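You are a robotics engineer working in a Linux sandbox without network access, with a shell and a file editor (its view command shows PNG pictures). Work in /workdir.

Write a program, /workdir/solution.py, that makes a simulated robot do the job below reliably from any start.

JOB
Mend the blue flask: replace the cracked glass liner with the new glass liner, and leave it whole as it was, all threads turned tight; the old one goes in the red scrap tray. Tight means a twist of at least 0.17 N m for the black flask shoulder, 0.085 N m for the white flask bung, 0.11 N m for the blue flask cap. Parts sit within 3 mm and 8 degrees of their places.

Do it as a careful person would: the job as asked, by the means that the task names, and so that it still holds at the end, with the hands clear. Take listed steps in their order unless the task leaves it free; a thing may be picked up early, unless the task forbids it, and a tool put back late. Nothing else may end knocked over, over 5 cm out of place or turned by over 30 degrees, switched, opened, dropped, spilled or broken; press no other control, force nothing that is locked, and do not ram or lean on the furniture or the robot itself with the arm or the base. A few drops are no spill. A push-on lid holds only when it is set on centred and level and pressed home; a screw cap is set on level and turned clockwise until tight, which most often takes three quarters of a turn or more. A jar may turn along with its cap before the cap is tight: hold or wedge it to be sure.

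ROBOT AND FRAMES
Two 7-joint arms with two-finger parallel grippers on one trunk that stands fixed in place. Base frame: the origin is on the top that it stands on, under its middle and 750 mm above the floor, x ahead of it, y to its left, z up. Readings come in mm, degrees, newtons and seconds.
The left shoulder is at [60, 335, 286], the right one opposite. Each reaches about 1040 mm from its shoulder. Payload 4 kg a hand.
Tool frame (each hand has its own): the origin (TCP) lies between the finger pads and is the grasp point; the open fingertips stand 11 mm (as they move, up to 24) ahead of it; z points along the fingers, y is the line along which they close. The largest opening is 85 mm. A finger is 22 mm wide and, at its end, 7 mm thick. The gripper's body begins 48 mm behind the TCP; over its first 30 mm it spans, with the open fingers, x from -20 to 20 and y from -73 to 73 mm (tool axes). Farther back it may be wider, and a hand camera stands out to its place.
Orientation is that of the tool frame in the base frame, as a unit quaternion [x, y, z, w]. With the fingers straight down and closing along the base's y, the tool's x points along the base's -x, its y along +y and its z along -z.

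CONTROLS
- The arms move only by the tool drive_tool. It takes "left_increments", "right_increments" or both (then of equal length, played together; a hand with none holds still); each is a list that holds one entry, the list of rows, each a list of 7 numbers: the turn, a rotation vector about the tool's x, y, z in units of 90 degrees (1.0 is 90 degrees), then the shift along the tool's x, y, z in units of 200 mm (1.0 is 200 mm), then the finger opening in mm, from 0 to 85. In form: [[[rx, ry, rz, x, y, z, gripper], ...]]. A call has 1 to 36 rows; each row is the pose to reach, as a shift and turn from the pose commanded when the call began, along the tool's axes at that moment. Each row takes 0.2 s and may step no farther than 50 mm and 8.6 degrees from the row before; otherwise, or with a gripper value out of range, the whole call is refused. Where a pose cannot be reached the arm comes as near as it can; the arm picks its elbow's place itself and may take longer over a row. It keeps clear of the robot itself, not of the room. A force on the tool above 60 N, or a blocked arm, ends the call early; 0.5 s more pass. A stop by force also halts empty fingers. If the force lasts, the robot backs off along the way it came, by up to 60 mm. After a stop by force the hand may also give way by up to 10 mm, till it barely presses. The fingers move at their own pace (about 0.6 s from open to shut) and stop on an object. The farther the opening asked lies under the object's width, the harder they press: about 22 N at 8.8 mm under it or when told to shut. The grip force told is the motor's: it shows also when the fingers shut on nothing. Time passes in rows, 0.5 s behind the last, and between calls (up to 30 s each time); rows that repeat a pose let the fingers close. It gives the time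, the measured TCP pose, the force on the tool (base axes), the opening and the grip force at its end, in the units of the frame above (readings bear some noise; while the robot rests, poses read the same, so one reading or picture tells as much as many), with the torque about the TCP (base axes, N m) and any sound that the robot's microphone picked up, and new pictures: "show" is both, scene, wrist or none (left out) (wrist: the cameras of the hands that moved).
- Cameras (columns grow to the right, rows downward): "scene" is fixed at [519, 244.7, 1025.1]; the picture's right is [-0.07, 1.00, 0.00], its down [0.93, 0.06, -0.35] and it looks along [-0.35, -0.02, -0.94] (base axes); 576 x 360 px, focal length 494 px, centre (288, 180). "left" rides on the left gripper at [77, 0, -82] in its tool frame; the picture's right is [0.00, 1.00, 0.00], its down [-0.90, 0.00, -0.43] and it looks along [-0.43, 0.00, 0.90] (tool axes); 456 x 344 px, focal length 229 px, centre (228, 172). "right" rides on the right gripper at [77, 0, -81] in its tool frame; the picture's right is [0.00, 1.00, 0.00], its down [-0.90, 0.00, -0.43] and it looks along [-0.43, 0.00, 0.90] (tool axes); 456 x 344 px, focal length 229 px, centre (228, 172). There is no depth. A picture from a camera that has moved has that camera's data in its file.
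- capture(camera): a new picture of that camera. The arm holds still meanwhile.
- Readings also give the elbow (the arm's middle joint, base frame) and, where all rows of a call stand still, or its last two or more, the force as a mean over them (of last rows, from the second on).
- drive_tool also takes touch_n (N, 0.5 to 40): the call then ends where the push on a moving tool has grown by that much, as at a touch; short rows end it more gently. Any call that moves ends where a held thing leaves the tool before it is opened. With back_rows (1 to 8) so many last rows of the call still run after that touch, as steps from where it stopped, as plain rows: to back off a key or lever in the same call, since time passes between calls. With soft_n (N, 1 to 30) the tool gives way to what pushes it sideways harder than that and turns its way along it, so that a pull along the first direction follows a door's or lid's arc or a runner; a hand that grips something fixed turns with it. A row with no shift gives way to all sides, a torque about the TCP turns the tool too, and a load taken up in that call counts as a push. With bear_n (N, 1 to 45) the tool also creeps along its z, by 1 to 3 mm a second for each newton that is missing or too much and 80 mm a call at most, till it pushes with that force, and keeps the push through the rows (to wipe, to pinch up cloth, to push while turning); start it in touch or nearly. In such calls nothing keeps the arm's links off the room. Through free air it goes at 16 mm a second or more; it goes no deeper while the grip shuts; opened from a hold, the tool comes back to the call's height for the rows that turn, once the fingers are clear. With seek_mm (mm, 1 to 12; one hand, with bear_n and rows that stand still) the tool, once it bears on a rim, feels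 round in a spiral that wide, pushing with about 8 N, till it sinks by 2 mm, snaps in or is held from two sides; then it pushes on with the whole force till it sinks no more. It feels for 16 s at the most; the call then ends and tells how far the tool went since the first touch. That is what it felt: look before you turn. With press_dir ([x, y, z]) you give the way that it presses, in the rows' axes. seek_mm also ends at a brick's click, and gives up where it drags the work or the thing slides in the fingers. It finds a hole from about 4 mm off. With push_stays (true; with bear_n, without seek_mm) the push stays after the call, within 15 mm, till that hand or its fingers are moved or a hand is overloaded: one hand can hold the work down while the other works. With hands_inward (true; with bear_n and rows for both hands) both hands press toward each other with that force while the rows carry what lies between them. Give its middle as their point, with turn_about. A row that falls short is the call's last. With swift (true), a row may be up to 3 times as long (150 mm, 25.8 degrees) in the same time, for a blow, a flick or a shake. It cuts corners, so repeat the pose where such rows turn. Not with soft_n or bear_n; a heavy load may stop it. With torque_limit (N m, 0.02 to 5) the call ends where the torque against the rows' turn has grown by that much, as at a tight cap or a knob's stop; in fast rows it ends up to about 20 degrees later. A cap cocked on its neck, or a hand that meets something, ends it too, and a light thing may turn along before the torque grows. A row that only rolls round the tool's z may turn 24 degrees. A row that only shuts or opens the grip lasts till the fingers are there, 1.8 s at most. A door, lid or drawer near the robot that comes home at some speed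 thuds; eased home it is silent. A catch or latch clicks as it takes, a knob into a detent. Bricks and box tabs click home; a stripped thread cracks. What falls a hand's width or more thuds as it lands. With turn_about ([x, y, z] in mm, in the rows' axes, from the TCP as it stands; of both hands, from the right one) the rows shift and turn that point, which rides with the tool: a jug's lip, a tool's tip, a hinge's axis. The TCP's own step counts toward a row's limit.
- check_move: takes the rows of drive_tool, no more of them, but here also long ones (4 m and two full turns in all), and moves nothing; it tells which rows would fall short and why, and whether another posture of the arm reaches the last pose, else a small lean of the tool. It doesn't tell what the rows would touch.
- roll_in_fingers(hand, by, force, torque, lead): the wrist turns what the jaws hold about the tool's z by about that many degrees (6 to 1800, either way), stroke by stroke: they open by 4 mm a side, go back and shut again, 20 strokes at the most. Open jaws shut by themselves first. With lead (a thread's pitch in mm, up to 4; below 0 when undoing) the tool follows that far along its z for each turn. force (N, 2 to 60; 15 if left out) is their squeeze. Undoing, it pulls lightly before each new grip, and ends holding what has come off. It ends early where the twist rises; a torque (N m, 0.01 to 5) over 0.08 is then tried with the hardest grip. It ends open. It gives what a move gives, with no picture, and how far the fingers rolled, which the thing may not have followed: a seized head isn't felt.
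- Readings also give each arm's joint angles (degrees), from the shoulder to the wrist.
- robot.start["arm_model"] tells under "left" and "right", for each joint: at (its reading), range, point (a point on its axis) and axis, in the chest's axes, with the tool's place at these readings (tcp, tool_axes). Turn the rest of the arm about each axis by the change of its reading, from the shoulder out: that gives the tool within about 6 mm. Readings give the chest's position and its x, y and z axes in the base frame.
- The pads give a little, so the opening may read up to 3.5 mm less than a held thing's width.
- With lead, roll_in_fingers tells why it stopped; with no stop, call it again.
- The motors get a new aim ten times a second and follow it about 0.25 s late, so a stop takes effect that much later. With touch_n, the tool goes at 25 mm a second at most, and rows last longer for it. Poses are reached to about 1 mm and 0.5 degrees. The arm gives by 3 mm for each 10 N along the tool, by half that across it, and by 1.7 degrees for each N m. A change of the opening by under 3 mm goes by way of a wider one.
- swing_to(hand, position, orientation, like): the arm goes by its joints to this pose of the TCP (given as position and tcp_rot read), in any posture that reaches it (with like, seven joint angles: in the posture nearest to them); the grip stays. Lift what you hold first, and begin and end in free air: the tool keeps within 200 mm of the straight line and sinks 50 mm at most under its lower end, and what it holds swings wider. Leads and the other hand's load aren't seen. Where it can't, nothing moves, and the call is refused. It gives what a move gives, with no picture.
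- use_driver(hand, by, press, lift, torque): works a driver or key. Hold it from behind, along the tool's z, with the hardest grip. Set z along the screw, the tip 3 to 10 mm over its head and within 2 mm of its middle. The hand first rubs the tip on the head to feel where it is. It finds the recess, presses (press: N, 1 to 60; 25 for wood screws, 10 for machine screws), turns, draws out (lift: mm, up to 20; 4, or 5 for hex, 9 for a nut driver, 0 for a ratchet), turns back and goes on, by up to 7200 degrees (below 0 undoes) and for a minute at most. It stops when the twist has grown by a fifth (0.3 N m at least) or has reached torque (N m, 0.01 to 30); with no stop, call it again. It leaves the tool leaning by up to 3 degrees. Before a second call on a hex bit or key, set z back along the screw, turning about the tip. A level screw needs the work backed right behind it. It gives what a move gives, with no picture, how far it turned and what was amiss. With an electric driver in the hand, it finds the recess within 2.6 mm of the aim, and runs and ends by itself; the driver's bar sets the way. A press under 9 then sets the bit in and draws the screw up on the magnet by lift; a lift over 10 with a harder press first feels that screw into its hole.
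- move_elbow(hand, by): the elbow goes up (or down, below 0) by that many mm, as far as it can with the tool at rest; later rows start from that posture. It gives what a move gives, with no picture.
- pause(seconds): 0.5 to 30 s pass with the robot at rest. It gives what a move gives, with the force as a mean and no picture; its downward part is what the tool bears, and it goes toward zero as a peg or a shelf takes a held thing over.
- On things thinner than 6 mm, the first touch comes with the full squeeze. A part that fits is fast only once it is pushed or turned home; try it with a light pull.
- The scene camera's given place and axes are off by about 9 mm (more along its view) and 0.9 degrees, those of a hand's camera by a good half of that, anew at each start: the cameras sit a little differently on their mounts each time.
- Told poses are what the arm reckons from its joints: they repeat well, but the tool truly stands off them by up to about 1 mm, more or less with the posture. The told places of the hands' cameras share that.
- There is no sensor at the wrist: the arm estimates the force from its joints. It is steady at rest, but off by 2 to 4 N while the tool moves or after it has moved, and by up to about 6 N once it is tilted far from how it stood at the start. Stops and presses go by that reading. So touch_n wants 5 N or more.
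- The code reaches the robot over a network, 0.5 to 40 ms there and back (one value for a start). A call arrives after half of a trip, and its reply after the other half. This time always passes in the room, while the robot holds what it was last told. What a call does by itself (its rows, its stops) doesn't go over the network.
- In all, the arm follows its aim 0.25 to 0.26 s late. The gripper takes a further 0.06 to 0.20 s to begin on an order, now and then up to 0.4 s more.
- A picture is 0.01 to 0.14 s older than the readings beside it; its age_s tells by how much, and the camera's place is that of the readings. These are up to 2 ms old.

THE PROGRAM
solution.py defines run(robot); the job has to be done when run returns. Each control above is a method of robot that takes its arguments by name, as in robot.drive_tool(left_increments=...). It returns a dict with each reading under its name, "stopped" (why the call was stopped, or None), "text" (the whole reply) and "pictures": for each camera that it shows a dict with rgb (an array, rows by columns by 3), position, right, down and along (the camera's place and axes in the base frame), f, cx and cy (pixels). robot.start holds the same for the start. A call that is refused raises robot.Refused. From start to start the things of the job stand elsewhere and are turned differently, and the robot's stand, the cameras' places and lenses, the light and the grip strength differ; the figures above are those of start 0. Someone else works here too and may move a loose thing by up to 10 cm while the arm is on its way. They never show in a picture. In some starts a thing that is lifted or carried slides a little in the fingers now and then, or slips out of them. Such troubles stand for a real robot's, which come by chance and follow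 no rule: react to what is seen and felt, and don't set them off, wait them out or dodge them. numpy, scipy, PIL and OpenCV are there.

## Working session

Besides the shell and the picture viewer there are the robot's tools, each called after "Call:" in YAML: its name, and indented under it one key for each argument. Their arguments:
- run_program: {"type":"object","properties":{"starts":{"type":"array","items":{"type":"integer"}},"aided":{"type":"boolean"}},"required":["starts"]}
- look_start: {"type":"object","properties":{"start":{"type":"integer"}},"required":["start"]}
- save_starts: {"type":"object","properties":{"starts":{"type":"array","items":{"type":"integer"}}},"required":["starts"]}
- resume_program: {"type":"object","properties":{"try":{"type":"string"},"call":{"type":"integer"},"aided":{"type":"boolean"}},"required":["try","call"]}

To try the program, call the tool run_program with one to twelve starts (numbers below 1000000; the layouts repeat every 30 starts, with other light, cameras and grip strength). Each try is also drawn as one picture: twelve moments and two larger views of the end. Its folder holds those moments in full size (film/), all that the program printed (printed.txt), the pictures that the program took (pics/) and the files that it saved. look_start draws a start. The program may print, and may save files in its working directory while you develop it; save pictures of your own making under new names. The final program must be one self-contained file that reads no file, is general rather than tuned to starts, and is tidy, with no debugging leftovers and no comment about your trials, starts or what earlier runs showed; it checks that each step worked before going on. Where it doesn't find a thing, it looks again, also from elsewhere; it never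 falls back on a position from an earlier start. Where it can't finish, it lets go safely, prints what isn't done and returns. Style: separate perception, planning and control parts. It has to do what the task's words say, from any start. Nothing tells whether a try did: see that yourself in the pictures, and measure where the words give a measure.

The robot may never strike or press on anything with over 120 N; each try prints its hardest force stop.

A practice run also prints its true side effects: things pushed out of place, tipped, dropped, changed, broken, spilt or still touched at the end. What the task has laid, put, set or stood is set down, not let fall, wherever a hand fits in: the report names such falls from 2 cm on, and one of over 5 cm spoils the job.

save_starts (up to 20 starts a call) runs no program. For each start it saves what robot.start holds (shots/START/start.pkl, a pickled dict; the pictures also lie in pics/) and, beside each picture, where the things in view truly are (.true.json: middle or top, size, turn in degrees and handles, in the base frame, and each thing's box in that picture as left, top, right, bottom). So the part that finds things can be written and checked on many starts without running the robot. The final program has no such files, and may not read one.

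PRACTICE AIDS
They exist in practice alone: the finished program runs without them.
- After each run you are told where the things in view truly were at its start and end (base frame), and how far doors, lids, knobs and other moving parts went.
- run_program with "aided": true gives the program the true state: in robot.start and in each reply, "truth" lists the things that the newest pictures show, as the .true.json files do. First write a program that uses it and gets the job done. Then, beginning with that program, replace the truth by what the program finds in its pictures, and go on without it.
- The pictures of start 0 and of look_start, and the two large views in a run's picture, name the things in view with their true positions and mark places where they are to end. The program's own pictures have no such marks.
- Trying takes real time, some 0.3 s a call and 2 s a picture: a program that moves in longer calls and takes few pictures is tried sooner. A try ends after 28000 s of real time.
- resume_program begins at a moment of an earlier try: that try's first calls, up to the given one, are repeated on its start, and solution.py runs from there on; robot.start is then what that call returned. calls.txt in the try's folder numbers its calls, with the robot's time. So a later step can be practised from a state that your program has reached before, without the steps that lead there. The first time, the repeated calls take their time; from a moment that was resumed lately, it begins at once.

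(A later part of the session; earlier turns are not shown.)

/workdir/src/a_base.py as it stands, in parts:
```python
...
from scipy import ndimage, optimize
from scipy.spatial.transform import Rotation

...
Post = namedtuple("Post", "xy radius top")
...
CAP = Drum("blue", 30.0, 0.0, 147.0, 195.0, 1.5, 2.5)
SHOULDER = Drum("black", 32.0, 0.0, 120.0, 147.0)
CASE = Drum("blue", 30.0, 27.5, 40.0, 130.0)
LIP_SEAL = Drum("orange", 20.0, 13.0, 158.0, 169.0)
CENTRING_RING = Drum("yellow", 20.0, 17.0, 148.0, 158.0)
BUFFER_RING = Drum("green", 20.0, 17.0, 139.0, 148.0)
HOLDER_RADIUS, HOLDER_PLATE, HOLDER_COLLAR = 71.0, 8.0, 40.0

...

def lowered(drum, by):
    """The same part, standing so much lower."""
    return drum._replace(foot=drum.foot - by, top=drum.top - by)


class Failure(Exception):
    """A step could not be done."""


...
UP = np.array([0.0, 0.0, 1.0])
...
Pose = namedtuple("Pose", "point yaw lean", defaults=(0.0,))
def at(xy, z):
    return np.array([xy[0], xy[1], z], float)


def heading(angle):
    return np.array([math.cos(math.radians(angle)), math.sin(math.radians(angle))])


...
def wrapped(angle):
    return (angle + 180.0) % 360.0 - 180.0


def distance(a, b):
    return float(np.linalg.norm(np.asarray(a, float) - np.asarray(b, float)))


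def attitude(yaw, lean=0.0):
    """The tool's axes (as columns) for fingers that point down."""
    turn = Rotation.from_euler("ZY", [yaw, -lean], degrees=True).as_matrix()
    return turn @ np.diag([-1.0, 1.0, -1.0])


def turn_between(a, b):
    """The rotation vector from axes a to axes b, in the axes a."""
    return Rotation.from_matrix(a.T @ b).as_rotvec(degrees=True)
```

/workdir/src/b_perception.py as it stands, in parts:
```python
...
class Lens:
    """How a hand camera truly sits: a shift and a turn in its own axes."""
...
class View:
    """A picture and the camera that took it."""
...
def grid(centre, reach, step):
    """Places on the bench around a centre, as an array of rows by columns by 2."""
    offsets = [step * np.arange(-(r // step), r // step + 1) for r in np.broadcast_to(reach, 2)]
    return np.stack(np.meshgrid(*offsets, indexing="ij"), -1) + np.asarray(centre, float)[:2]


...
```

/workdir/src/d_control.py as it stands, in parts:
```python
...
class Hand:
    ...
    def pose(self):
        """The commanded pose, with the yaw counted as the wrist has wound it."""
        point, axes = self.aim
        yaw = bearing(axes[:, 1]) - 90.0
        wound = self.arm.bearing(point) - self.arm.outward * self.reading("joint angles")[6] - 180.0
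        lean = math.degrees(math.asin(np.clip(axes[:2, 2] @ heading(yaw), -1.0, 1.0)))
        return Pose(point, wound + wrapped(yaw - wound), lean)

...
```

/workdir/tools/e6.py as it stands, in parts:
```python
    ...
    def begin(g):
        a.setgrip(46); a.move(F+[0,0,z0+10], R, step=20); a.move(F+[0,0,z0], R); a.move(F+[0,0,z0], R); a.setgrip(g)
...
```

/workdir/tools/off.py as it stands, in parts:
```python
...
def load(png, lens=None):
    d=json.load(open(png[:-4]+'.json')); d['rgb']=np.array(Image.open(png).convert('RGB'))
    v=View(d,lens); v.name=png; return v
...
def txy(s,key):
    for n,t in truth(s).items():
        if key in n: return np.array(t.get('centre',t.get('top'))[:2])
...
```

```bash
cd /workdir && python3 - <<'E'
s=open('src/a_base.py').read()
a=s.index('HOLDER_RADIUS'); b=s.index('def lowered')
s=s[:a]+'''
LINER_RADIUS, LINER_BODY, LINER_HEIGHT, LINER_SEAT = 26.5, 127.0, 150.0, 16.0
NECK_RADIUS, MOUTH_RADIUS = 16.2, 13.0
NECK_TOP = LINER_SEAT + LINER_HEIGHT
TRAY_RIM, TRAY_FLOOR = 35.0, 4.0

# What the hand carries as one piece: the part by which it is seen, the height of
# its foot in the flask, its radius, how far that foot hangs under the TCP, its
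# width between the shut fingers, and the opening that passes over it.
Load = namedtuple("Load", "name drum seat radius hang width opening")
TOP = Load("the flask's top", CAP, SHOULDER.foot, 33.0, 36.0, 64.0, 80.0)
SEALS = Load("the pair of upper rings", LIP_SEAL, CENTRING_RING.foot, 20.0, 24.0, 39.4, 56.0)
BUFFER = Load("the buffer ring", BUFFER_RING, BUFFER_RING.foot, 28.0, 25.5, 18.0, 56.0)
OLD_LINER = Load("the cracked liner", None, LINER_SEAT, LINER_RADIUS, 151.0, 33.4, 56.0)
NEW_LINER = OLD_LINER._replace(name="the new liner")


'''+s[b:]
s=s.replace('''class Failure(Exception):
    """A step could not be done."""
''','''def flask_posts(xy):
    """The holder's plate and collar, and the flask in it."""
    return [Post(xy, 72.0, 12.0), Post(xy, 42.0, CASE.foot), Post(xy, SHOULDER.radius, CAP.top)]


def liner_posts(xy):
    return [Post(xy, LINER_RADIUS, LINER_BODY + TRAY_FLOOR), Post(xy, NECK_RADIUS, LINER_HEIGHT + TRAY_FLOOR)]


class Failure(Exception):
    """A step could not be done."""


class Slipped(Failure):
    """What the hand carried has left it."""
''')
open('src/a_base.py','w').write(s)
E
cat > src/c_planning.py <<'E'
# ----------------------------------------------------------------------------
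# Planning
# ----------------------------------------------------------------------------

UPPER_ARM, FOREARM, WRIST_TO_TCP = 420.8, 314.4, 309.5
FOLDED, STRETCHED = 252.0, 728.0        # shoulder to wrist
WRIST_BEND = 112.0
# The wrist's roll runs out where the hand camera is toward the arm's own foot,
# so a yaw is counted from the bearing of the arm and kept within this range.
ROLL_RANGE = (-310.0, -50.0)
SAFE_GAP = 6.0
SHUT, WIDE = 0.0, 85.0
# Heights of the TCP: over the flask, with a liner in the hand, and over everything.
CRUISE, HOIST, ALOFT = 235.0, 330.0, 420.0

MAST = [((0, 0, 0), (0, 0, 80), 48), ((-80, 0, 105), (50, 0, 105), 30),
        ((-10, 0, 110), (-165, 0, 730), 24)]

# An upright line on which a hand works, and the things that it may come near there.
Stand = namedtuple("Stand", "xy heights opening ignore", defaults=((),))


def hand_spheres(point, axes, opening, load=None):
    """The hand and what hangs from it, as (centres, radii)."""
    fingers = [(0, side * y, z, radius) for side in (-1, 1) for y, z, radius in (
        (opening / 2 + 2, 8, 11), (opening / 2 + 10, -18, 16), (opening / 4 + 33, -55, 20))]
    body = [(0, 0, -100, 44), (-22, 0, -115, 34), (0, 0, -150, 42), (0, 0, -200, 42),
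            (0, 0, -255, 48), (0, 0, -310, 52)]
    cameras = [(82, 0, -100, 25), (58, 28, -163, 24), (58, -28, -163, 24)]
    spheres = np.array(fingers + body + cameras, float)
    centres, radii = point + spheres[:, :3] @ axes.T, spheres[:, 3]
    drops = np.arange(load.hang - load.radius, 0.0, -25.0) if load else np.zeros(0)
    return (np.vstack([centres, point - drops[:, None] * UP]),
            np.append(radii, [load.radius for _ in drops]))


def gap_to_capsules(centres, radii, capsules):
    a, b, thick = (np.array(column, float) for column in zip(*capsules))
    line, offset = b - a, centres[:, None] - a
    part = np.clip((offset * line).sum(-1) / np.maximum((line * line).sum(-1), 1e-9), 0, 1)
    gaps = np.linalg.norm(offset - part[..., None] * line, axis=-1) - thick - radii[:, None]
    return float(gaps.min())


def gap_to_posts(centres, radii, posts):
    """posts: rows of x, y, radius and height of things that stand on the bench."""
    if not len(posts):
        return math.inf
    aside = np.linalg.norm(centres[:, None, :2] - posts[:, :2], axis=-1) - posts[:, 2]
    above = centres[:, None, 2] - posts[:, 3]
    gaps = np.where(aside > 0, np.hypot(aside, np.maximum(above, 0)), np.maximum(aside, above))
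    return float((gaps - radii[:, None]).min())


class Arm:
    """What one arm can reach, with its elbow held high."""

    def __init__(self, side, start):
        model = start["arm_model"][side]
        self.outward = 1.0 if side == "left" else -1.0
        self.foot = (np.array(model["point"][0]) + start["chest position"])[:2]
        self.shoulder = at(self.foot, model["point"][1][2] + start["chest position"][2])

    def bearing(self, xy):
        return bearing(np.asarray(xy)[:2] - self.foot)

    def yaws(self, xy, step=10.0):
        """The yaws that the wrist allows over a place."""
        return self.bearing(xy) + np.arange(ROLL_RANGE[0], ROLL_RANGE[1] + 1, step)

    def rest(self):
        """A pose high up and out of the other arm's way."""
        direction = 45.0 * self.outward
        return Pose(at(self.foot + 280.0 * heading(direction), 450.0), direction - 180.0)

    def elbow(self, wrist):
        line = wrist - self.shoulder
        span = np.clip(np.linalg.norm(line), FOLDED - 40, STRETCHED)
        along = line / np.linalg.norm(line)
        across = UP - along * along[2]
        across /= max(np.linalg.norm(across), 1e-6)
        ahead = (UPPER_ARM ** 2 - FOREARM ** 2 + span ** 2) / (2 * span)
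        return self.shoulder + along * ahead + across * math.sqrt(UPPER_ARM ** 2 - ahead ** 2)

    def slack(self, point, axes):
        """How far a pose lies inside the arm's reach; below 0 it is outside."""
        wrist = point - WRIST_TO_TCP * axes[:, 2]
        span = distance(wrist, self.shoulder)
        forearm = wrist - self.elbow(wrist)
        bend = math.degrees(math.acos(np.clip(forearm @ axes[:, 2] / np.linalg.norm(forearm), -1, 1)))
        return min(span - FOLDED, STRETCHED - span, 3.0 * (WRIST_BEND - bend))

    def eased(self, pose):
        """(point, axes) of a pose, tipped toward or away from the arm just enough to be in reach."""
        axes = attitude(pose.yaw, pose.lean)
        hinge = at(heading(self.bearing(pose.point) + 90.0), 0.0)
        for angle in sorted(np.arange(-30.0, 30.1, 0.5), key=abs):
            tipped = Rotation.from_rotvec(angle * hinge, degrees=True).as_matrix() @ axes
            if self.slack(pose.point, tipped) >= 0:
                return pose.point, tipped
        return pose.point, axes

    def column(self, direction):
        """The foot and shoulder as capsules, with the arm turned to a bearing."""
        across = at(20.0 * heading(direction + 90.0), 0.0)
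        return [(at(self.foot, 0.0), self.shoulder, 45.0),
                (self.shoulder - across, self.shoulder + across, 44.0)]

    def links(self, pose):
        """The whole arm as capsules."""
        wrist = at(pose.point, pose.point[2] + WRIST_TO_TCP)
        elbow = self.elbow(wrist)
        return self.column(self.bearing(wrist)) + [
            (self.shoulder, elbow, 46.0), (elbow, wrist, 50.0), (wrist, pose.point, 90.0)]


class Planner:
    """Chooses arms, grips, places and paths among the things that are known to be there."""

    def __init__(self, start):
        self.arms = {side: Arm(side, start) for side in ("left", "right")}
        self.resting = {side: arm.links(arm.rest()) for side, arm in self.arms.items()}
        self.fixtures = MAST + [(at(arm.foot, 0.0), arm.shoulder, 50.0) for arm in self.arms.values()]
        self.things = {}
        self.clutter = np.zeros((0, 4))

    def place_of(self, name):
        return self.things[name][0].xy

    def posts(self, ignore=()):
        return [post for name, group in self.things.items() if name not in ignore for post in group]

    def sides_by_distance(self, xy):
        return sorted(self.arms, key=lambda side: distance(self.arms[side].foot, xy))

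    def take_clutter(self, clutter):
        """Keep the clutter that is none of the known things."""
        for post in self.posts():
            clutter = clutter[np.linalg.norm(clutter[:, :2] - post.xy, axis=1) > post.radius + 10.0]
        self.clutter = clutter

    def gap(self, side, point, axes, opening, ignore=(), load=None):
        """The least gap from the hand to the robot and the known things, the other arm at rest."""
        centres, radii = hand_spheres(point, axes, opening, load)
        arm = self.arms[side]
        robot = (MAST + arm.column(arm.bearing(point - WRIST_TO_TCP * axes[:, 2]))
                 + self.resting["right" if side == "left" else "left"])
        posts = np.reshape([(*post.xy, post.radius, post.top) for post in self.posts(ignore)], (-1, 4))
        return min(gap_to_capsules(centres, radii, robot), gap_to_posts(centres, radii, posts))

    def room(self, point, axes, opening, load=None):
        """The least gap from the hand to the clutter."""
        near = np.abs(self.clutter[:, :2] - point[:2]).max(1) < 170.0
        return gap_to_posts(*hand_spheres(point, axes, opening, load), self.clutter[near])

    def grade(self, side, stand, yaw, lean=0.0):
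        """The lesser of slack and spare gap at a stand; below 0 it cannot be worked."""
        axes = attitude(yaw, lean)
        return min(min(self.arms[side].slack(at(stand.xy, z), axes),
                       self.gap(side, at(stand.xy, z), axes, stand.opening, stand.ignore) - SAFE_GAP)
                   for z in stand.heights)

    def best_yaw(self, side, stand, lean=0.0):
        """(grade, room, yaw) for the yaw that leaves the hand most space at a stand."""
        arm, lowest = self.arms[side], at(stand.xy, min(stand.heights))
        options = [(self.grade(side, stand, yaw, lean),
                    self.room(lowest, attitude(yaw, lean), stand.opening), yaw)
                   for yaw in arm.yaws(stand.xy)]
        return max(options, key=lambda option: (
            option[0] >= 0, 2.0 * min(option[0], 20.0) + min(option[1], 30.0)
            - 0.05 * abs(option[2] - arm.bearing(stand.xy) + 180.0)))

    def yaw_at(self, side, stand, lean=0.0):
        grade, _, yaw = self.best_yaw(side, stand, lean)
        if grade < -SAFE_GAP:
            raise Failure(f"the {side} hand has no room to work at {np.round(stand.xy)}")
        return yaw

    def yaw_window(self, side, stand):
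        """The longest unbroken run of free yaws at a stand, as (low, high), or None."""
        yaws = self.arms[side].yaws(stand.xy, 5.0)
        runs, count = ndimage.label([self.grade(side, stand, yaw) >= 0 for yaw in yaws])
        if not count:
            return None
        longest = yaws[runs == 1 + np.argmax(np.bincount(runs)[1:])]
        return float(longest[0]), float(longest[-1])

    def stroke(self, side, stand, widest=120.0):
        """(low, high): the yaws between which a hand turns a thread, or None."""
        window = self.yaw_window(side, stand)
        if window is None or window[1] - window[0] < 30.0:
            return None
        half = min(window[1] - window[0], widest) / 2
        middle = np.clip(self.arms[side].bearing(stand.xy) - 180.0, window[0] + half, window[1] - half)
        return middle - half, middle + half

    def turner(self, stand):
        """The side that turns a thread most easily."""
        def ease(side):
            stroke = self.stroke(side, stand)
            if stroke is None:
                return -math.inf
            slack = self.arms[side].slack(at(stand.xy, min(stand.heights)), attitude(stroke[0]))
            return stroke[1] - stroke[0] + 2.0 * min(slack, 50.0)

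        side = max(self.sides_by_distance(stand.xy), key=ease)
        if ease(side) == -math.inf:
            raise Failure("no hand can turn the flask's top")
        return side

    def carrier(self, sides, *stands):
        """(side, lean) for a hand that works at all the stands with one lean, or None."""
        options = [(min(15.0, *(self.best_yaw(side, stand, lean)[0] for stand in stands)), side, lean)
                   for side in sides for lean in (0.0, 8.0, 16.0, 24.0)]
        grade, side, lean = max(options, key=lambda option: option[0] - 0.4 * option[2])
        return (side, lean) if grade >= 0 else None

    def parking(self, side, load, near):
        """A free place on the bench where a hand can set a load down, or None."""
        arm = self.arms[side]
        places = grid(near, 560.0, 14.0).reshape(-1, 2)
        spans = np.linalg.norm(places - arm.foot, axis=1)
        places = places[(spans > 275.0) & (spans < 660.0) & (places[:, 0] > arm.foot[0])]
        free = cKDTree(self.clutter[:, :2]).query(places)[0]
        cost = np.linalg.norm(places - near, axis=1) - 2.0 * np.minimum(free, 100.0)
        for post in self.posts():
            apart = np.linalg.norm(places - post.xy, axis=1)
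            free = np.minimum(free, apart - max(post.radius, 45.0))
        if NEW_LINER.name in self.things:
            cost -= 1.5 * np.minimum(np.linalg.norm(places - self.place_of(NEW_LINER.name), axis=1), 220.0)
        for xy in places[free > 55.0][np.argsort(cost[free > 55.0])][:60]:
            grade, room, _ = self.best_yaw(side, Stand(xy, (load.hang, 120.0), load.opening))
            if grade >= 10.0 and room >= 10.0:
                return xy
        return None

    def viewpoints(self, side, xy, z):
        """Three poses from which a hand sees a place from different sides."""
        arm, best = self.arms[side], None
        inward = (arm.foot - xy) / distance(arm.foot, xy)
        for back in np.arange(0.0, 121.0, 20.0) if z > CRUISE else (0.0,):
            if back and distance(xy, arm.foot) - back < 250.0:
                break
            window = self.yaw_window(side, Stand(xy + back * inward, (z,), WIDE))
            if window and (best is None or np.ptp(window) > np.ptp(best[1]) + 30.0):
                best = xy + back * inward, window
        return [Pose(at(best[0], z), yaw) for yaw in np.linspace(*best[1], 3)] if best else []

    def lookouts(self, side, xy):
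        """High poses that overlook an arm's part of the bench, the nearest to a place first."""
        arm = self.arms[side]
        poses = [Pose(at(arm.foot + radius * heading(direction), ALOFT), direction - 180.0 + roll)
                 for direction in range(-70, 71, 35) for radius, roll in ((260.0, 0.0), (340.0, 70.0))]
        return sorted((pose for pose in poses
                       if self.grade(side, Stand(pose.point[:2], (ALOFT,), WIDE), pose.yaw) >= 0),
                      key=lambda pose: distance(pose.point[:2], xy))

    def path(self, side, begin, end, height, opening, ignore=(), load=None):
        """Poses that rise to a height, cross over and sink again."""
        arm = self.arms[side]
        first, last = (at(pose.point, max(height, pose.point[2])) for pose in (begin, end))
        keep_off = min(230.0, *(distance(point[:2], arm.foot) for point in (first, last)))
        rolls = [pose.yaw - arm.bearing(pose.point) for pose in (begin, end)]

        def crossing(part, turning, bulge):
            point = first + part * (last - first) + (bulge * math.sin(math.pi * part), 0.0, 0.0)
            stretch = max(1.0, keep_off / distance(point[:2], arm.foot))
            point = at(arm.foot + (point[:2] - arm.foot) * stretch, point[2])
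            return Pose(point, arm.bearing(point) + np.interp(part, turning, rolls),
                        np.interp(part, turning, (begin.lean, end.lean)))

        def crowding(poses):
            spots = [arm.eased(pose) for pose in poses]
            return sum(3.0 * max(0.0, 20.0 - self.gap(side, *spot, opening, ignore, load))
                       + max(0.0, -self.room(*spot, opening, load)) for spot in spots)

        best = None
        for bulge in (0.0, 50.0, 110.0):
            for turning in ((0.0, 1.0), (0.0, 0.1), (0.9, 1.0), (0.4, 0.6)):
                parts = np.union1d(np.linspace(0.0, 1.0, 11), np.linspace(*turning, 9))
                poses = [crossing(part, turning, bulge) for part in parts]
                cost = crowding(poses) / len(poses)
                if cost == 0.0:
                    return poses + [end]
                cost += 0.02 * bulge + 0.5 * (turning != (0.0, 1.0))
                if best is None or cost < best[0]:
                    best = cost, poses
        return best[1] + [end]
E
sed -i 's/^from scipy.spatial.transform import Rotation/from scipy.spatial import cKDTree\nfrom scipy.spatial.transform import Rotation/' src/a_base.py
cat > tools/t_plan.py <<'E'
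import sys,time; sys.path.insert(0,'/workdir/tools')
from off import *
for s in range(30):
    P=Planner(pickle.load(open(f'/workdir/shots/{s}/start.pkl','rb')))
    F,N,T=txy(s,'flask cap'),txy(s,'new glass'),txy(s,'scrap')
    if T is None: T=np.array([178.,88])
    P.things['flask']=flask_posts(F); P.things['new']=liner_posts(N)
    t=time.time()
    st=Stand(F,(156.,180.),80.,('flask',)); side=P.turner(st); b=P.arms[side].bearing(F)
    w=np.array(P.yaw_window(side,st))-b; k=np.array(P.stroke(side,st))-b
    fl=Stand(F,(167.,240.,310.),56.,('flask',))
    old=P.carrier(P.sides_by_distance(F),fl,Stand(T,(155.,310.),56.))
    new=P.carrier(P.sides_by_distance(F),fl,Stand(N,(151.,310.),56.,('new',)))
    vp={x:[len(P.viewpoints(x,F,z)) for z in (330,235,220)] for x in P.arms}
    print(s,F,side,w.round(),k.round(),'old',old,'new',new,round(P.best_yaw(new[0],Stand(N,(151.,310.),56.,('new',)),new[1])[0],1) if new else None,vp,round(time.time()-t,1))
E
python3 tools/t_plan.py
```

```text
0 [175. 350.] right [-310. -185.] [-305. -185.] old ('left', 16.0) new ('left', 16.0) 52.2 {'left': [3, 3, 3], 'right': [3, 0, 0]} 0.6
1 [125.  50.] left [-310.  -50.] [-240. -120.] old ('left', 8.0) new ('left', 0.0) 34.6 {'left': [3, 3, 3], 'right': [3, 3, 3]} 0.6
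2 [ 175. -100.] right [-310.  -50.] [-240. -120.] old ('right', 0.0) new ('right', 0.0) 46.1 {'left': [3, 3, 3], 'right': [3, 3, 3]} 0.6
3 [ 175. -200.] left [-220.  -50.] [-220. -100.] old ('left', 0.0) new ('right', 8.0) 86.0 {'left': [3, 3, 3], 'right': [3, 3, 3]} 0.6
4 [175. 350.] right [-310. -185.] [-305. -185.] old ('left', 16.0) new ('left', 16.0) 71.8 {'left': [3, 3, 3], 'right': [3, 0, 0]} 0.6
5 [ 175. -200.] left [-220.  -50.] [-220. -100.] old ('left', 0.0) new ('right', 8.0) 92.0 {'left': [3, 3, 3], 'right': [3, 3, 3]} 0.6
6 [125.  50.] left [-310.  -50.] [-240. -120.] old ('left', 8.0) new ('left', 8.0) 21.5 {'left': [3, 3, 3], 'right': [3, 3, 3]} 0.6
7 [ 175. -100.] left [-310.  -50.] [-240. -120.] old ('right', 0.0) new ('right', 0.0) 77.9 {'left': [3, 3, 3], 'right': [3, 3, 3]} 0.6
8 [175. 650.] left [-310.  -50.] [-240. -120.] old ('left', 0.0) new ('left', 0.0) 21.7 {'left': [3, 3, 3], 'right': [0, 0, 0]} 0.6
9 [175. -50.] right [-310.  -50.] [-240. -120.] old ('right', 0.0) new ('right', 0.0) 25.4 {'left': [3, 3, 3], 'right': [3, 3, 3]} 0.6
10 [ 175. -100.] right [-310.  -50.] [-240. -120.] old ('right', 0.0) new ('right', 0.0) 34.1 {'left': [3, 3, 3], 'right': [3, 3, 3]} 0.6
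11 [ 175. -100.] right [-310.  -50.] [-240. -120.] old ('right', 0.0) new ('right', 0.0) 34.9 {'left': [3, 3, 3], 'right': [3, 3, 3]} 0.5
12 [175.  50.] left [-310.  -50.] [-240. -120.] old ('right', 0.0) new ('left', 0.0) 66.6 {'left': [3, 3, 3], 'right': [3, 3, 3]} 0.6
13 [175. -50.] left [-310.  -50.] [-240. -120.] old ('right', 0.0) new ('right', 0.0) 20.8 {'left': [3, 3, 3], 'right': [3, 3, 3]} 0.6
14 [ 175. -100.] left [-310.  -50.] [-240. -120.] old ('right', 0.0) new ('left', 16.0) 13.7 {'left': [3, 3, 3], 'right': [3, 3, 3]} 0.6
15 [ 175. -100.] right [-310.  -50.] [-240. -120.] old ('right', 0.0) new ('right', 0.0) 20.7 {'left': [3, 3, 3], 'right': [3, 3, 3]} 0.6
16 [ 175. -200.] left [-220.  -50.] [-220. -100.] old ('left', 0.0) new ('left', 16.0) 15.0 {'left': [3, 3, 3], 'right': [3, 3, 3]} 0.6
17 [175. 350.] right [-310. -185.] [-305. -185.] old ('left', 16.0) new ('left', 16.0) 71.2 {'left': [3, 3, 3], 'right': [3, 0, 0]} 0.6
18 [175. 650.] left [-310.  -50.] [-240. -120.] old ('left', 8.0) new ('left', 0.0) 37.7 {'left': [3, 3, 3], 'right': [0, 0, 0]} 0.6
19 [ 175. -200.] left [-220.  -50.] [-220. -100.] old ('left', 0.0) new ('left', 0.0) 25.0 {'left': [3, 3, 3], 'right': [3, 3, 3]} 0.6
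20 [ 175. -300.] left [-155. -125.] [-155. -125.] old ('left', 8.0) new ('right', 16.0) 73.1 {'left': [3, 3, 3], 'right': [3, 3, 3]} 0.6
21 [ 175. -200.] left [-220.  -50.] [-220. -100.] old ('left', 0.0) new ('right', 8.0) 75.5 {'left': [3, 3, 3], 'right': [3, 3, 3]} 0.6
22 [ 175. -100.] right [-310.  -50.] [-240. -120.] old ('right', 0.0) new ('left', 0.0) 48.5 {'left': [3, 3, 3], 'right': [3, 3, 3]} 0.6
23 [ 175. -200.] left [-220.  -50.] [-220. -100.] old ('left', 0.0) new ('left', 0.0) 22.7 {'left': [3, 3, 3], 'right': [3, 3, 3]} 0.6
24 [175. 350.] right [-310. -185.] [-305. -185.] old ('left', 16.0) new ('left', 16.0) 71.2 {'left': [3, 3, 3], 'right': [3, 0, 0]} 0.6
25 [ 175. -200.] left [-220.  -50.] [-220. -100.] old ('left', 0.0) new ('right', 8.0) 26.9 {'left': [3, 3, 3], 'right': [3, 3, 3]} 0.6
26 [175. 650.] left [-310.  -50.] [-240. -120.] old ('left', 8.0) new ('left', 0.0) 23.9 {'left': [3, 3, 3], 'right': [0, 0, 0]} 0.6
27 [ 175. -100.] right [-310.  -50.] [-240. -120.] old ('right', 0.0) new ('right', 0.0) 58.1 {'left': [3, 3, 3], 'right': [3, 3, 3]} 0.6
28 [175.   0.] left [-310.  -50.] [-240. -120.] old ('right', 0.0) new ('left', 0.0) 86.6 {'left': [3, 3, 3], 'right': [3, 3, 3]} 0.6
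29 [175.   0.] left [-310.  -50.] [-240. -120.] old ('right', 0.0) new ('left', 0.0) 25.3 {'left': [3, 3, 3], 'right': [3, 3, 3]} 0.6
```

```bash
cd /workdir && python3 - <<'E'
s=open('src/c_planning.py').read()
s=s.replace("(opening / 4 + 33, -55, 20))]","(opening / 4 + 36, -58, 24))]")
a=s.index('    def column(self'); b=s.index('class Planner')
s=s[:a]+'''    def links(self, pose):
        """Upper arm, forearm and hand as capsules."""
        wrist = at(pose.point, pose.point[2] + WRIST_TO_TCP)
        elbow = self.elbow(wrist)
        return [(self.shoulder, elbow, 46.0), (elbow, wrist, 50.0), (wrist, pose.point, 90.0)]


'''+s[b:]
s=s.replace('''        arm = self.arms[side]
        robot = (MAST + arm.column(arm.bearing(point - WRIST_TO_TCP * axes[:, 2]))
                 + self.resting["right" if side == "left" else "left"])
''','''        robot = self.fixtures + self.resting["right" if side == "left" else "left"]
''')
a=s.index('    def yaw_window'); b=s.index('    def turner')
s=s[:a]+'''    def stroke(self, side, stand, widest=120.0):
        """(low, high): the yaws between which a hand turns a thread, or None."""
        arm = self.arms[side]
        yaws = longest_run(arm.yaws(stand.xy, 5.0), lambda yaw: self.grade(side, stand, yaw) >= 0)
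        if len(yaws) < 7:
            return None
        half = min(yaws[-1] - yaws[0], widest) / 2
        middle = np.clip(arm.bearing(stand.xy) - 180.0, yaws[0] + half, yaws[-1] - half)
        return middle - half, middle + half

'''+s[b:]
a=s.index('    def viewpoints'); b=s.index('    def lookouts')
s=s[:a]+'''    def viewpoints(self, side, xy, z):
        """Three poses from which a hand sees a place from different sides, or none."""
        arm = self.arms[side]

        def free(pose):
            point, axes = arm.eased(pose)
            return (arm.slack(point, axes) >= 0 and axes[2, 2] < -0.95
                    and self.gap(side, point, axes, WIDE) >= SAFE_GAP)

        for ahead in (0.0, 30.0, 60.0, 90.0):
            point = at(xy + (ahead, 0.0), z)
            yaws = longest_run(arm.yaws(point), lambda yaw: free(Pose(point, yaw)))
            if len(yaws) >= 8:
                return [Pose(point, yaw) for yaw in np.linspace(yaws[0], yaws[-1], 3)]
        return []

'''+s[b:]
s=s.replace('''class Arm:''','''def longest_run(values, passes):
    """The longest unbroken run of values that pass a test."""
    runs, count = ndimage.label([passes(value) for value in values])
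    return values[runs == 1 + np.argmax(np.bincount(runs)[1:])] if count else values[:0]


class Arm:''')
s=s.replace("options = [(min(15.0, *(self.best_yaw","options = [(min(30.0, *(self.best_yaw").replace("option[0] - 0.4 * option[2])","option[0] - 0.6 * option[2])")
s=s.replace("option[0] >= 0, 2.0 * min(option[0], 20.0)","option[0] >= 0, 2.0 * min(option[0], 30.0)")
open('src/c_planning.py','w').write(s)
s=open('tools/t_plan.py').read()
s=s.replace("w=np.array(P.yaw_window(side,st))-b;","w=np.array(P.stroke(side,st,400))-b;").replace("310.","330.")
open('tools/t_plan.py','w').write(s)
E
python3 tools/t_plan.py
```

```text
0 [175. 350.] right [-300. -200.] [-300. -200.] old ('left', 24.0) new ('left', 24.0) 45.9 {'left': [3, 3, 3], 'right': [3, 3, 3]} 0.3
1 [125.  50.] left [-310.  -50.] [-240. -120.] old ('left', 8.0) new ('left', 0.0) 34.6 {'left': [3, 3, 3], 'right': [3, 3, 3]} 0.3
2 [ 175. -100.] right [-310.  -50.] [-240. -120.] old ('right', 0.0) new ('right', 0.0) 46.1 {'left': [3, 3, 3], 'right': [3, 3, 3]} 0.3
3 [ 175. -200.] left [-310.  -50.] [-240. -120.] old ('left', 0.0) new ('right', 8.0) 80.5 {'left': [3, 3, 3], 'right': [3, 3, 3]} 0.3
4 [175. 350.] right [-300. -200.] [-300. -200.] old ('left', 24.0) new ('left', 24.0) 41.5 {'left': [3, 3, 3], 'right': [3, 3, 3]} 0.3
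5 [ 175. -200.] left [-310.  -50.] [-240. -120.] old ('left', 0.0) new ('right', 8.0) 80.7 {'left': [3, 3, 3], 'right': [3, 3, 3]} 0.3
6 [125.  50.] left [-310.  -50.] [-240. -120.] old ('left', 8.0) new ('left', 24.0) 31.1 {'left': [3, 3, 3], 'right': [3, 3, 3]} 0.3
7 [ 175. -100.] left [-310.  -50.] [-240. -120.] old ('right', 0.0) new ('right', 0.0) 72.4 {'left': [3, 3, 3], 'right': [3, 3, 3]} 0.3
8 [175. 650.] left [-310.  -50.] [-240. -120.] old ('left', 8.0) new ('left', 0.0) 34.8 {'left': [3, 3, 3], 'right': [0, 0, 0]} 1.2
9 [175. -50.] right [-310.  -50.] [-240. -120.] old ('right', 8.0) new ('right', 0.0) 33.3 {'left': [3, 3, 3], 'right': [3, 3, 3]} 0.3
10 [ 175. -100.] right [-310.  -50.] [-240. -120.] old ('right', 0.0) new ('right', 0.0) 34.1 {'left': [3, 3, 3], 'right': [3, 3, 3]} 0.3
11 [ 175. -100.] right [-310.  -50.] [-240. -120.] old ('right', 0.0) new ('right', 0.0) 34.9 {'left': [3, 3, 3], 'right': [3, 3, 3]} 0.3
12 [175.  50.] left [-310.  -50.] [-240. -120.] old ('right', 0.0) new ('left', 0.0) 66.6 {'left': [3, 3, 3], 'right': [3, 3, 3]} 0.3
13 [175. -50.] left [-310.  -50.] [-240. -120.] old ('right', 0.0) new ('right', 0.0) 33.9 {'left': [3, 3, 3], 'right': [3, 3, 3]} 0.3
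14 [ 175. -100.] left [-310.  -50.] [-240. -120.] old ('right', 0.0) new ('left', 8.0) 17.4 {'left': [3, 3, 3], 'right': [3, 3, 3]} 0.3
15 [ 175. -100.] right [-310.  -50.] [-240. -120.] old ('right', 0.0) new ('right', 0.0) 26.9 {'left': [3, 3, 3], 'right': [3, 3, 3]} 0.3
16 [ 175. -200.] left [-310.  -50.] [-240. -120.] old ('left', 0.0) new ('right', 24.0) 25.6 {'left': [3, 3, 3], 'right': [3, 3, 3]} 0.3
17 [175. 350.] right [-300. -200.] [-300. -200.] old ('left', 24.0) new ('left', 24.0) 40.6 {'left': [3, 3, 3], 'right': [3, 3, 3]} 0.3
18 [175. 650.] left [-310.  -50.] [-240. -120.] old ('left', 8.0) new ('left', 0.0) 32.2 {'left': [3, 3, 3], 'right': [0, 0, 0]} 1.2
19 [ 175. -200.] left [-310.  -50.] [-240. -120.] old ('left', 0.0) new ('right', 8.0) 36.0 {'left': [3, 3, 3], 'right': [3, 3, 3]} 0.3
20 [ 175. -300.] left [-140.  -50.] [-140.  -50.] old ('left', 16.0) new ('right', 24.0) 45.0 {'left': [3, 3, 3], 'right': [3, 3, 3]} 0.3
21 [ 175. -200.] left [-310.  -50.] [-240. -120.] old ('left', 0.0) new ('right', 8.0) 75.5 {'left': [3, 3, 3], 'right': [3, 3, 3]} 0.3
22 [ 175. -100.] right [-310.  -50.] [-240. -120.] old ('right', 0.0) new ('left', 0.0) 38.5 {'left': [3, 3, 3], 'right': [3, 3, 3]} 0.3
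23 [ 175. -200.] left [-310.  -50.] [-240. -120.] old ('left', 0.0) new ('right', 8.0) 52.8 {'left': [3, 3, 3], 'right': [3, 3, 3]} 0.3
24 [175. 350.] right [-300. -200.] [-300. -200.] old ('left', 24.0) new ('left', 24.0) 40.7 {'left': [3, 3, 3], 'right': [3, 3, 3]} 0.3
25 [ 175. -200.] left [-310.  -50.] [-240. -120.] old ('left', 0.0) new ('right', 8.0) 26.9 {'left': [3, 3, 3], 'right': [3, 3, 3]} 0.3
26 [175. 650.] left [-310.  -50.] [-240. -120.] old ('left', 16.0) new ('left', 0.0) 28.1 {'left': [3, 3, 3], 'right': [0, 0, 0]} 1.1
27 [ 175. -100.] right [-310.  -50.] [-240. -120.] old ('right', 0.0) new ('right', 0.0) 58.1 {'left': [3, 3, 3], 'right': [3, 3, 3]} 0.3
28 [175.   0.] left [-310.  -50.] [-240. -120.] old ('right', 0.0) new ('left', 0.0) 76.7 {'left': [3, 3, 3], 'right': [3, 3, 3]} 0.3
29 [175.   0.] left [-310.  -50.] [-240. -120.] old ('right', 0.0) new ('left', 8.0) 34.7 {'left': [3, 3, 3], 'right': [3, 3, 3]} 0.3
```

```bash
cd /workdir && python3 - <<'E'
s=open('src/a_base.py').read()
s=s.replace('''its foot in the flask, its radius, how far that foot hangs under the TCP, its
# width between the shut fingers, and the opening that passes over it.
Load = namedtuple("Load", "name drum seat radius hang width opening")''','''its foot in the flask, its radius, how far that foot hangs under the TCP, the
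# range of its width between the shut fingers, and the opening that passes over it.
Load = namedtuple("Load", "name drum seat radius hang widths opening")''')
s=s.replace("36.0, 64.0, 80.0)","36.0, (61.5, 68.0), 80.0)").replace("24.0, 39.4, 56.0)","24.0, (36.0, 42.0), 56.0)").replace("25.5, 18.0, 56.0)","25.5, (5.0, 27.0), 56.0)").replace("151.0, 33.4, 56.0)","151.0, (30.0, 36.0), 56.0)")
open('src/a_base.py','w').write(s)
s=open('src/c_planning.py').read()
s=s.replace("option[0] - 0.6 * option[2])","option[0] - 1.3 * option[2])")
s=s.replace('''self.grade(side, stand, yaw) >= 0)
        if len(yaws) < 7:''','''self.grade(side, stand, yaw) >= 0)[1:-1]
        if len(yaws) < 7:''')
s=s.replace('''        for post in self.posts():
            clutter =''','''        for post in self.posts() + [Post(np.array(foot[:2]), size + 20.0, 0.0) for foot, _, size in self.fixtures]:
            clutter =''')
s=s.replace('''        first, last = (at(pose.point, max(height, pose.point[2])) for pose in (begin, end))
        keep_off = min(230.0, *(distance(point[:2], arm.foot) for point in (first, last)))
''','''        keep_off = min(230.0, *(distance(pose.point[:2], arm.foot) for pose in (begin, end)))
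''')
s=s.replace('''        def crossing(part, turning, bulge):
''','''        def crossing(part, turning, level, bulge):
            first, last = (at(pose.point, max(level, pose.point[2])) for pose in (begin, end))
''')
s=s.replace("for bulge in (0.0, 50.0, 110.0):","for level, bulge in ((height, 0.0), (height, 50.0), (height, 110.0), (max(height, HOIST), 0.0)):")
s=s.replace("crossing(part, turning, bulge) for part in parts","crossing(part, turning, level, bulge) for part in parts")
s=s.replace("cost += 0.02 * bulge + 0.5","cost += 0.02 * (bulge + level - height) + 0.5")
open('src/c_planning.py','w').write(s)
E
cat > src/d_control.py <<'E'
# ----------------------------------------------------------------------------
# Control
# ----------------------------------------------------------------------------

MAX_CALLS = 1500
MAX_ROWS, ROW_SHIFT, ROW_TURN = 36, 40.0, 8.0
GIVE_PER_NEWTON = 0.3


class Link:
    """The calls to the robot and its latest readings."""

    def __init__(self, robot):
        self.robot = robot
        self.readings = dict(robot.start)
        self.calls_left = MAX_CALLS

    def call(self, name, **arguments):
        self.calls_left -= 1
        if self.calls_left < 0:
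            raise Failure("the job takes far too long")
        try:
            reply = getattr(self.robot, name)(**arguments)
        except self.robot.Refused as refusal:
            raise Failure(f"the robot refused {name}: {refusal}") from None
        self.readings.update(reply)
        return reply

    def look(self, camera, lens=None):
        return View(self.call("capture", camera=camera)["pictures"][camera], lens)


class Hand:
    """Moves one hand.  `pose` is where it is meant to be; rows count from `aim`."""

    def __init__(self, link, planner, side):
        self.link, self.planner, self.side = link, planner, side
        self.arm = planner.arms[side]
        self.lens = Lens()
        self.opening, self.load, self.at_rest = WIDE, None, False
        self.aim, self.pose = (self.point, self.axes), Pose(self.point, self.yaw)

    def reading(self, name):
        return self.link.readings[f"{self.side}_{name}"]

    @property
    def point(self):
        return np.array(self.reading("position"), float)

    @property
    def axes(self):
        return Rotation.from_quat(self.reading("tcp_rot")).as_matrix()

    @property
    def yaw(self):
        """The measured yaw, counted as the wrist has wound it."""
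        wound = self.arm.bearing(self.point) - self.arm.outward * self.reading("joint angles")[6] - 180.0
        return wound + wrapped(bearing(self.axes[:, 1]) - 90.0 - wound)

    def holds(self, load):
        return load.widths[0] <= self.reading("grip_width") <= load.widths[1] and self.opening == SHUT

    def check_load(self):
        if self.load and not self.holds(self.load):
            lost, self.load = self.load, None
            raise Slipped(f"{lost.name} slipped out of the fingers")

    def look(self):
        return self.link.look(self.side, self.lens)

    def look_from(self, pose):
        self.travel(pose, min(pose.point[2], HOIST))
        return self.look()

    # -- rows

    def play(self, rows, **options):
        """Run rows of a turn (degrees) and a shift (mm); gives the reason if they were cut short."""
        self.at_rest = False
        rows = [[*map(float, np.divide(turn, 90.0)), *map(float, np.divide(shift, 200.0)), self.opening]
                for turn, shift in rows]
        stopped = self.link.call("drive_tool", **{f"{self.side}_increments": [rows]}, **options)["stopped"]
        if stopped:
            self.aim, self.pose = (self.point, self.axes), Pose(self.point, self.yaw, self.pose.lean)
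        return stopped

    def stay(self, rows=1, **options):
        return self.play([(np.zeros(3), np.zeros(3))] * rows, **options)

    def move(self, poses, step=ROW_SHIFT, **options):
        """Run through poses on straight lines; gives the reason if that was cut short."""
        spots = stepped(self.aim, [self.arm.eased(pose) for pose in poses], step)
        while spots:
            point, axes = self.aim
            rows = [(turn_between(axes, turned), axes.T @ (place - point)) for place, turned in spots]
            count = next((k for k, row in enumerate(rows) if np.linalg.norm(row[0]) > 170.0), len(rows))
            count = min(count, MAX_ROWS)
            stopped = self.play(rows[:count], **options)
            if stopped:
                return stopped
            self.aim, spots = spots[count - 1], spots[count:]
        self.pose = poses[-1]
        return None

    # -- moves in free air

    def follow(self, route, tolerance=1.0, step=ROW_SHIFT):
        """Follow the poses that route() gives, and make sure that the last one is reached."""
        for _ in range(4):
            poses = route()
            stopped = self.move(poses, step)
            self.check_load()
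            if not stopped:
                return self.settle(tolerance)
            if "left the tool" not in stopped:
                break
        raise Failure(f"the {self.side} arm is held up on its way: {stopped}")

    def settle(self, tolerance):
        point, axes = self.aim
        for attempt in range(4):
            off = distance(self.point, point), np.linalg.norm(turn_between(self.axes, axes))
            if max(off) <= tolerance:
                return
            if attempt == 0:
                self.stay()
            else:
                self.aim = self.point, self.axes
                self.move([self.pose] * 2)
        if distance(self.point, point) > tolerance + 3.0:
            self.aim, self.pose = (self.point, self.axes), Pose(self.point, self.yaw, self.pose.lean)
            raise Failure(f"the {self.side} hand does not get to {point.round()}")

    def go(self, pose, tolerance=1.0, step=ROW_SHIFT):
        self.follow(lambda: [pose], tolerance, step)

    def rise(self, z, step=ROW_SHIFT):
        self.go(self.pose._replace(point=at(self.pose.point, z)), 2.5, step)

    def travel(self, pose, height, ignore=(), tolerance=2.5):
        """Go to a pose by way of a safe height, and arrive with the elbow up."""
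        opening = max(self.opening, self.reading("grip_width"))
        self.follow(lambda: self.planner.path(self.side, self.pose, pose, height, opening, ignore, self.load),
                    tolerance)
        sag = self.arm.elbow(self.point - WRIST_TO_TCP * self.axes[:, 2])[2] - self.reading("elbow")[2]
        if sag > 40.0:
            self.link.call("move_elbow", hand=self.side, by=float(sag))
            self.settle(tolerance)

    def rest(self):
        """Fold the arm out of the way."""
        if not self.at_rest:
            self.travel(self.arm.rest(), 380.0, tolerance=5.0)
            self.at_rest = True

    # -- moves in touch

    def lower(self, z, step, expected=None, touch=7.0):
        """Sink to a height; gives the height at which something was met, or None.

        A touch away from the expected height counts once it is felt a second time.
        """
        def above(height):
            return line._replace(point=at(line.point, height))

        line, met = self.pose, expected
        for _ in range(6):
            stopped = self.move([above(z)], step, touch_n=touch)
            self.check_load()
            if not stopped:
                return None
            self.pose = above(self.point[2])
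            if "left the tool" in stopped:
                continue
            if met is not None and abs(self.point[2] - met) < 2.0:
                break
            met = self.point[2]
            self.move([above(met + 4.0)], 4.0)
            step = min(step, 2.0)
        return self.pose.point[2]

    def grip(self, opening):
        self.opening, self.load = float(opening), None
        if self.stay():
            self.stay()

    def take(self, load):
        """Shut the fingers; tells whether they hold the load."""
        self.grip(SHUT)
        self.load = load if self.holds(load) else None
        return self.load is not None

    def twist(self, by, push, step=12.0, **options):
        """Turn anticlockwise about the upright tool while it pushes; gives the reason of a stop."""
        turns = np.linspace(0.0, -by, math.ceil(abs(by) / step) + 1)[1:] if by else np.zeros(4)
        stopped = self.play([((0.0, 0.0, turn), np.zeros(3)) for turn in turns], bear_n=push, **options)
        if not stopped:
            sunk = self.point[2] - GIVE_PER_NEWTON * self.reading("wrist_force")[2]
            self.aim = at(self.aim[0], sunk), attitude(by) @ attitude(0.0) @ self.aim[1]
            self.pose = Pose(at(self.pose.point, self.point[2]), self.pose.yaw + by)
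        return stopped

    def let_go(self, opening):
        """Ease off a push, then open the fingers."""
        if self.pose.point[2] - self.aim[0][2] > 3.0:
            self.move([self.pose], 4.0)
        self.grip(opening)

    def roll(self, yaw):
        """Turn the open hand about the upright tool."""
        by = yaw - self.pose.yaw
        turns = np.linspace(0.0, -by, math.ceil(abs(by) / 20.0) + 1)[1:]
        if abs(by) > ROW_TURN and not self.play([((0.0, 0.0, turn), np.zeros(3)) for turn in turns]):
            self.aim = self.aim[0], attitude(by) @ attitude(0.0) @ self.aim[1]
            self.pose = self.pose._replace(yaw=yaw)


def stepped(origin, spots, step):
    """(point, axes) along straight lines through spots, no two farther apart than a row."""
    rows = []
    for point, axes in spots:
        turn = turn_between(origin[1], axes)
        count = max(1, math.ceil(distance(point, origin[0]) / step), math.ceil(np.linalg.norm(turn) / ROW_TURN))
        rows += [(origin[0] + part * (point - origin[0]),
                  origin[1] @ Rotation.from_rotvec(part * turn, degrees=True).as_matrix())
                 for part in np.arange(1, count + 1) / count]
        origin = point, axes
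    return rows


E
python3 - <<'E'
import sys; sys.path.insert(0,'/workdir/tools')
from off import *
print((attitude(30)@attitude(0)@attitude(10)).round(3), attitude(40).round(3))
print((attitude(10)@Rotation.from_rotvec([0,0,-30],degrees=True).as_matrix()).round(3))
E
```

```text
[[-0.766 -0.643  0.   ]
 [-0.643  0.766  0.   ]
 [ 0.     0.    -1.   ]] [[-0.766 -0.643  0.   ]
 [-0.643  0.766  0.   ]
 [ 0.     0.    -1.   ]]
[[-0.766 -0.643  0.   ]
 [-0.643  0.766  0.   ]
 [ 0.     0.    -1.   ]]
```

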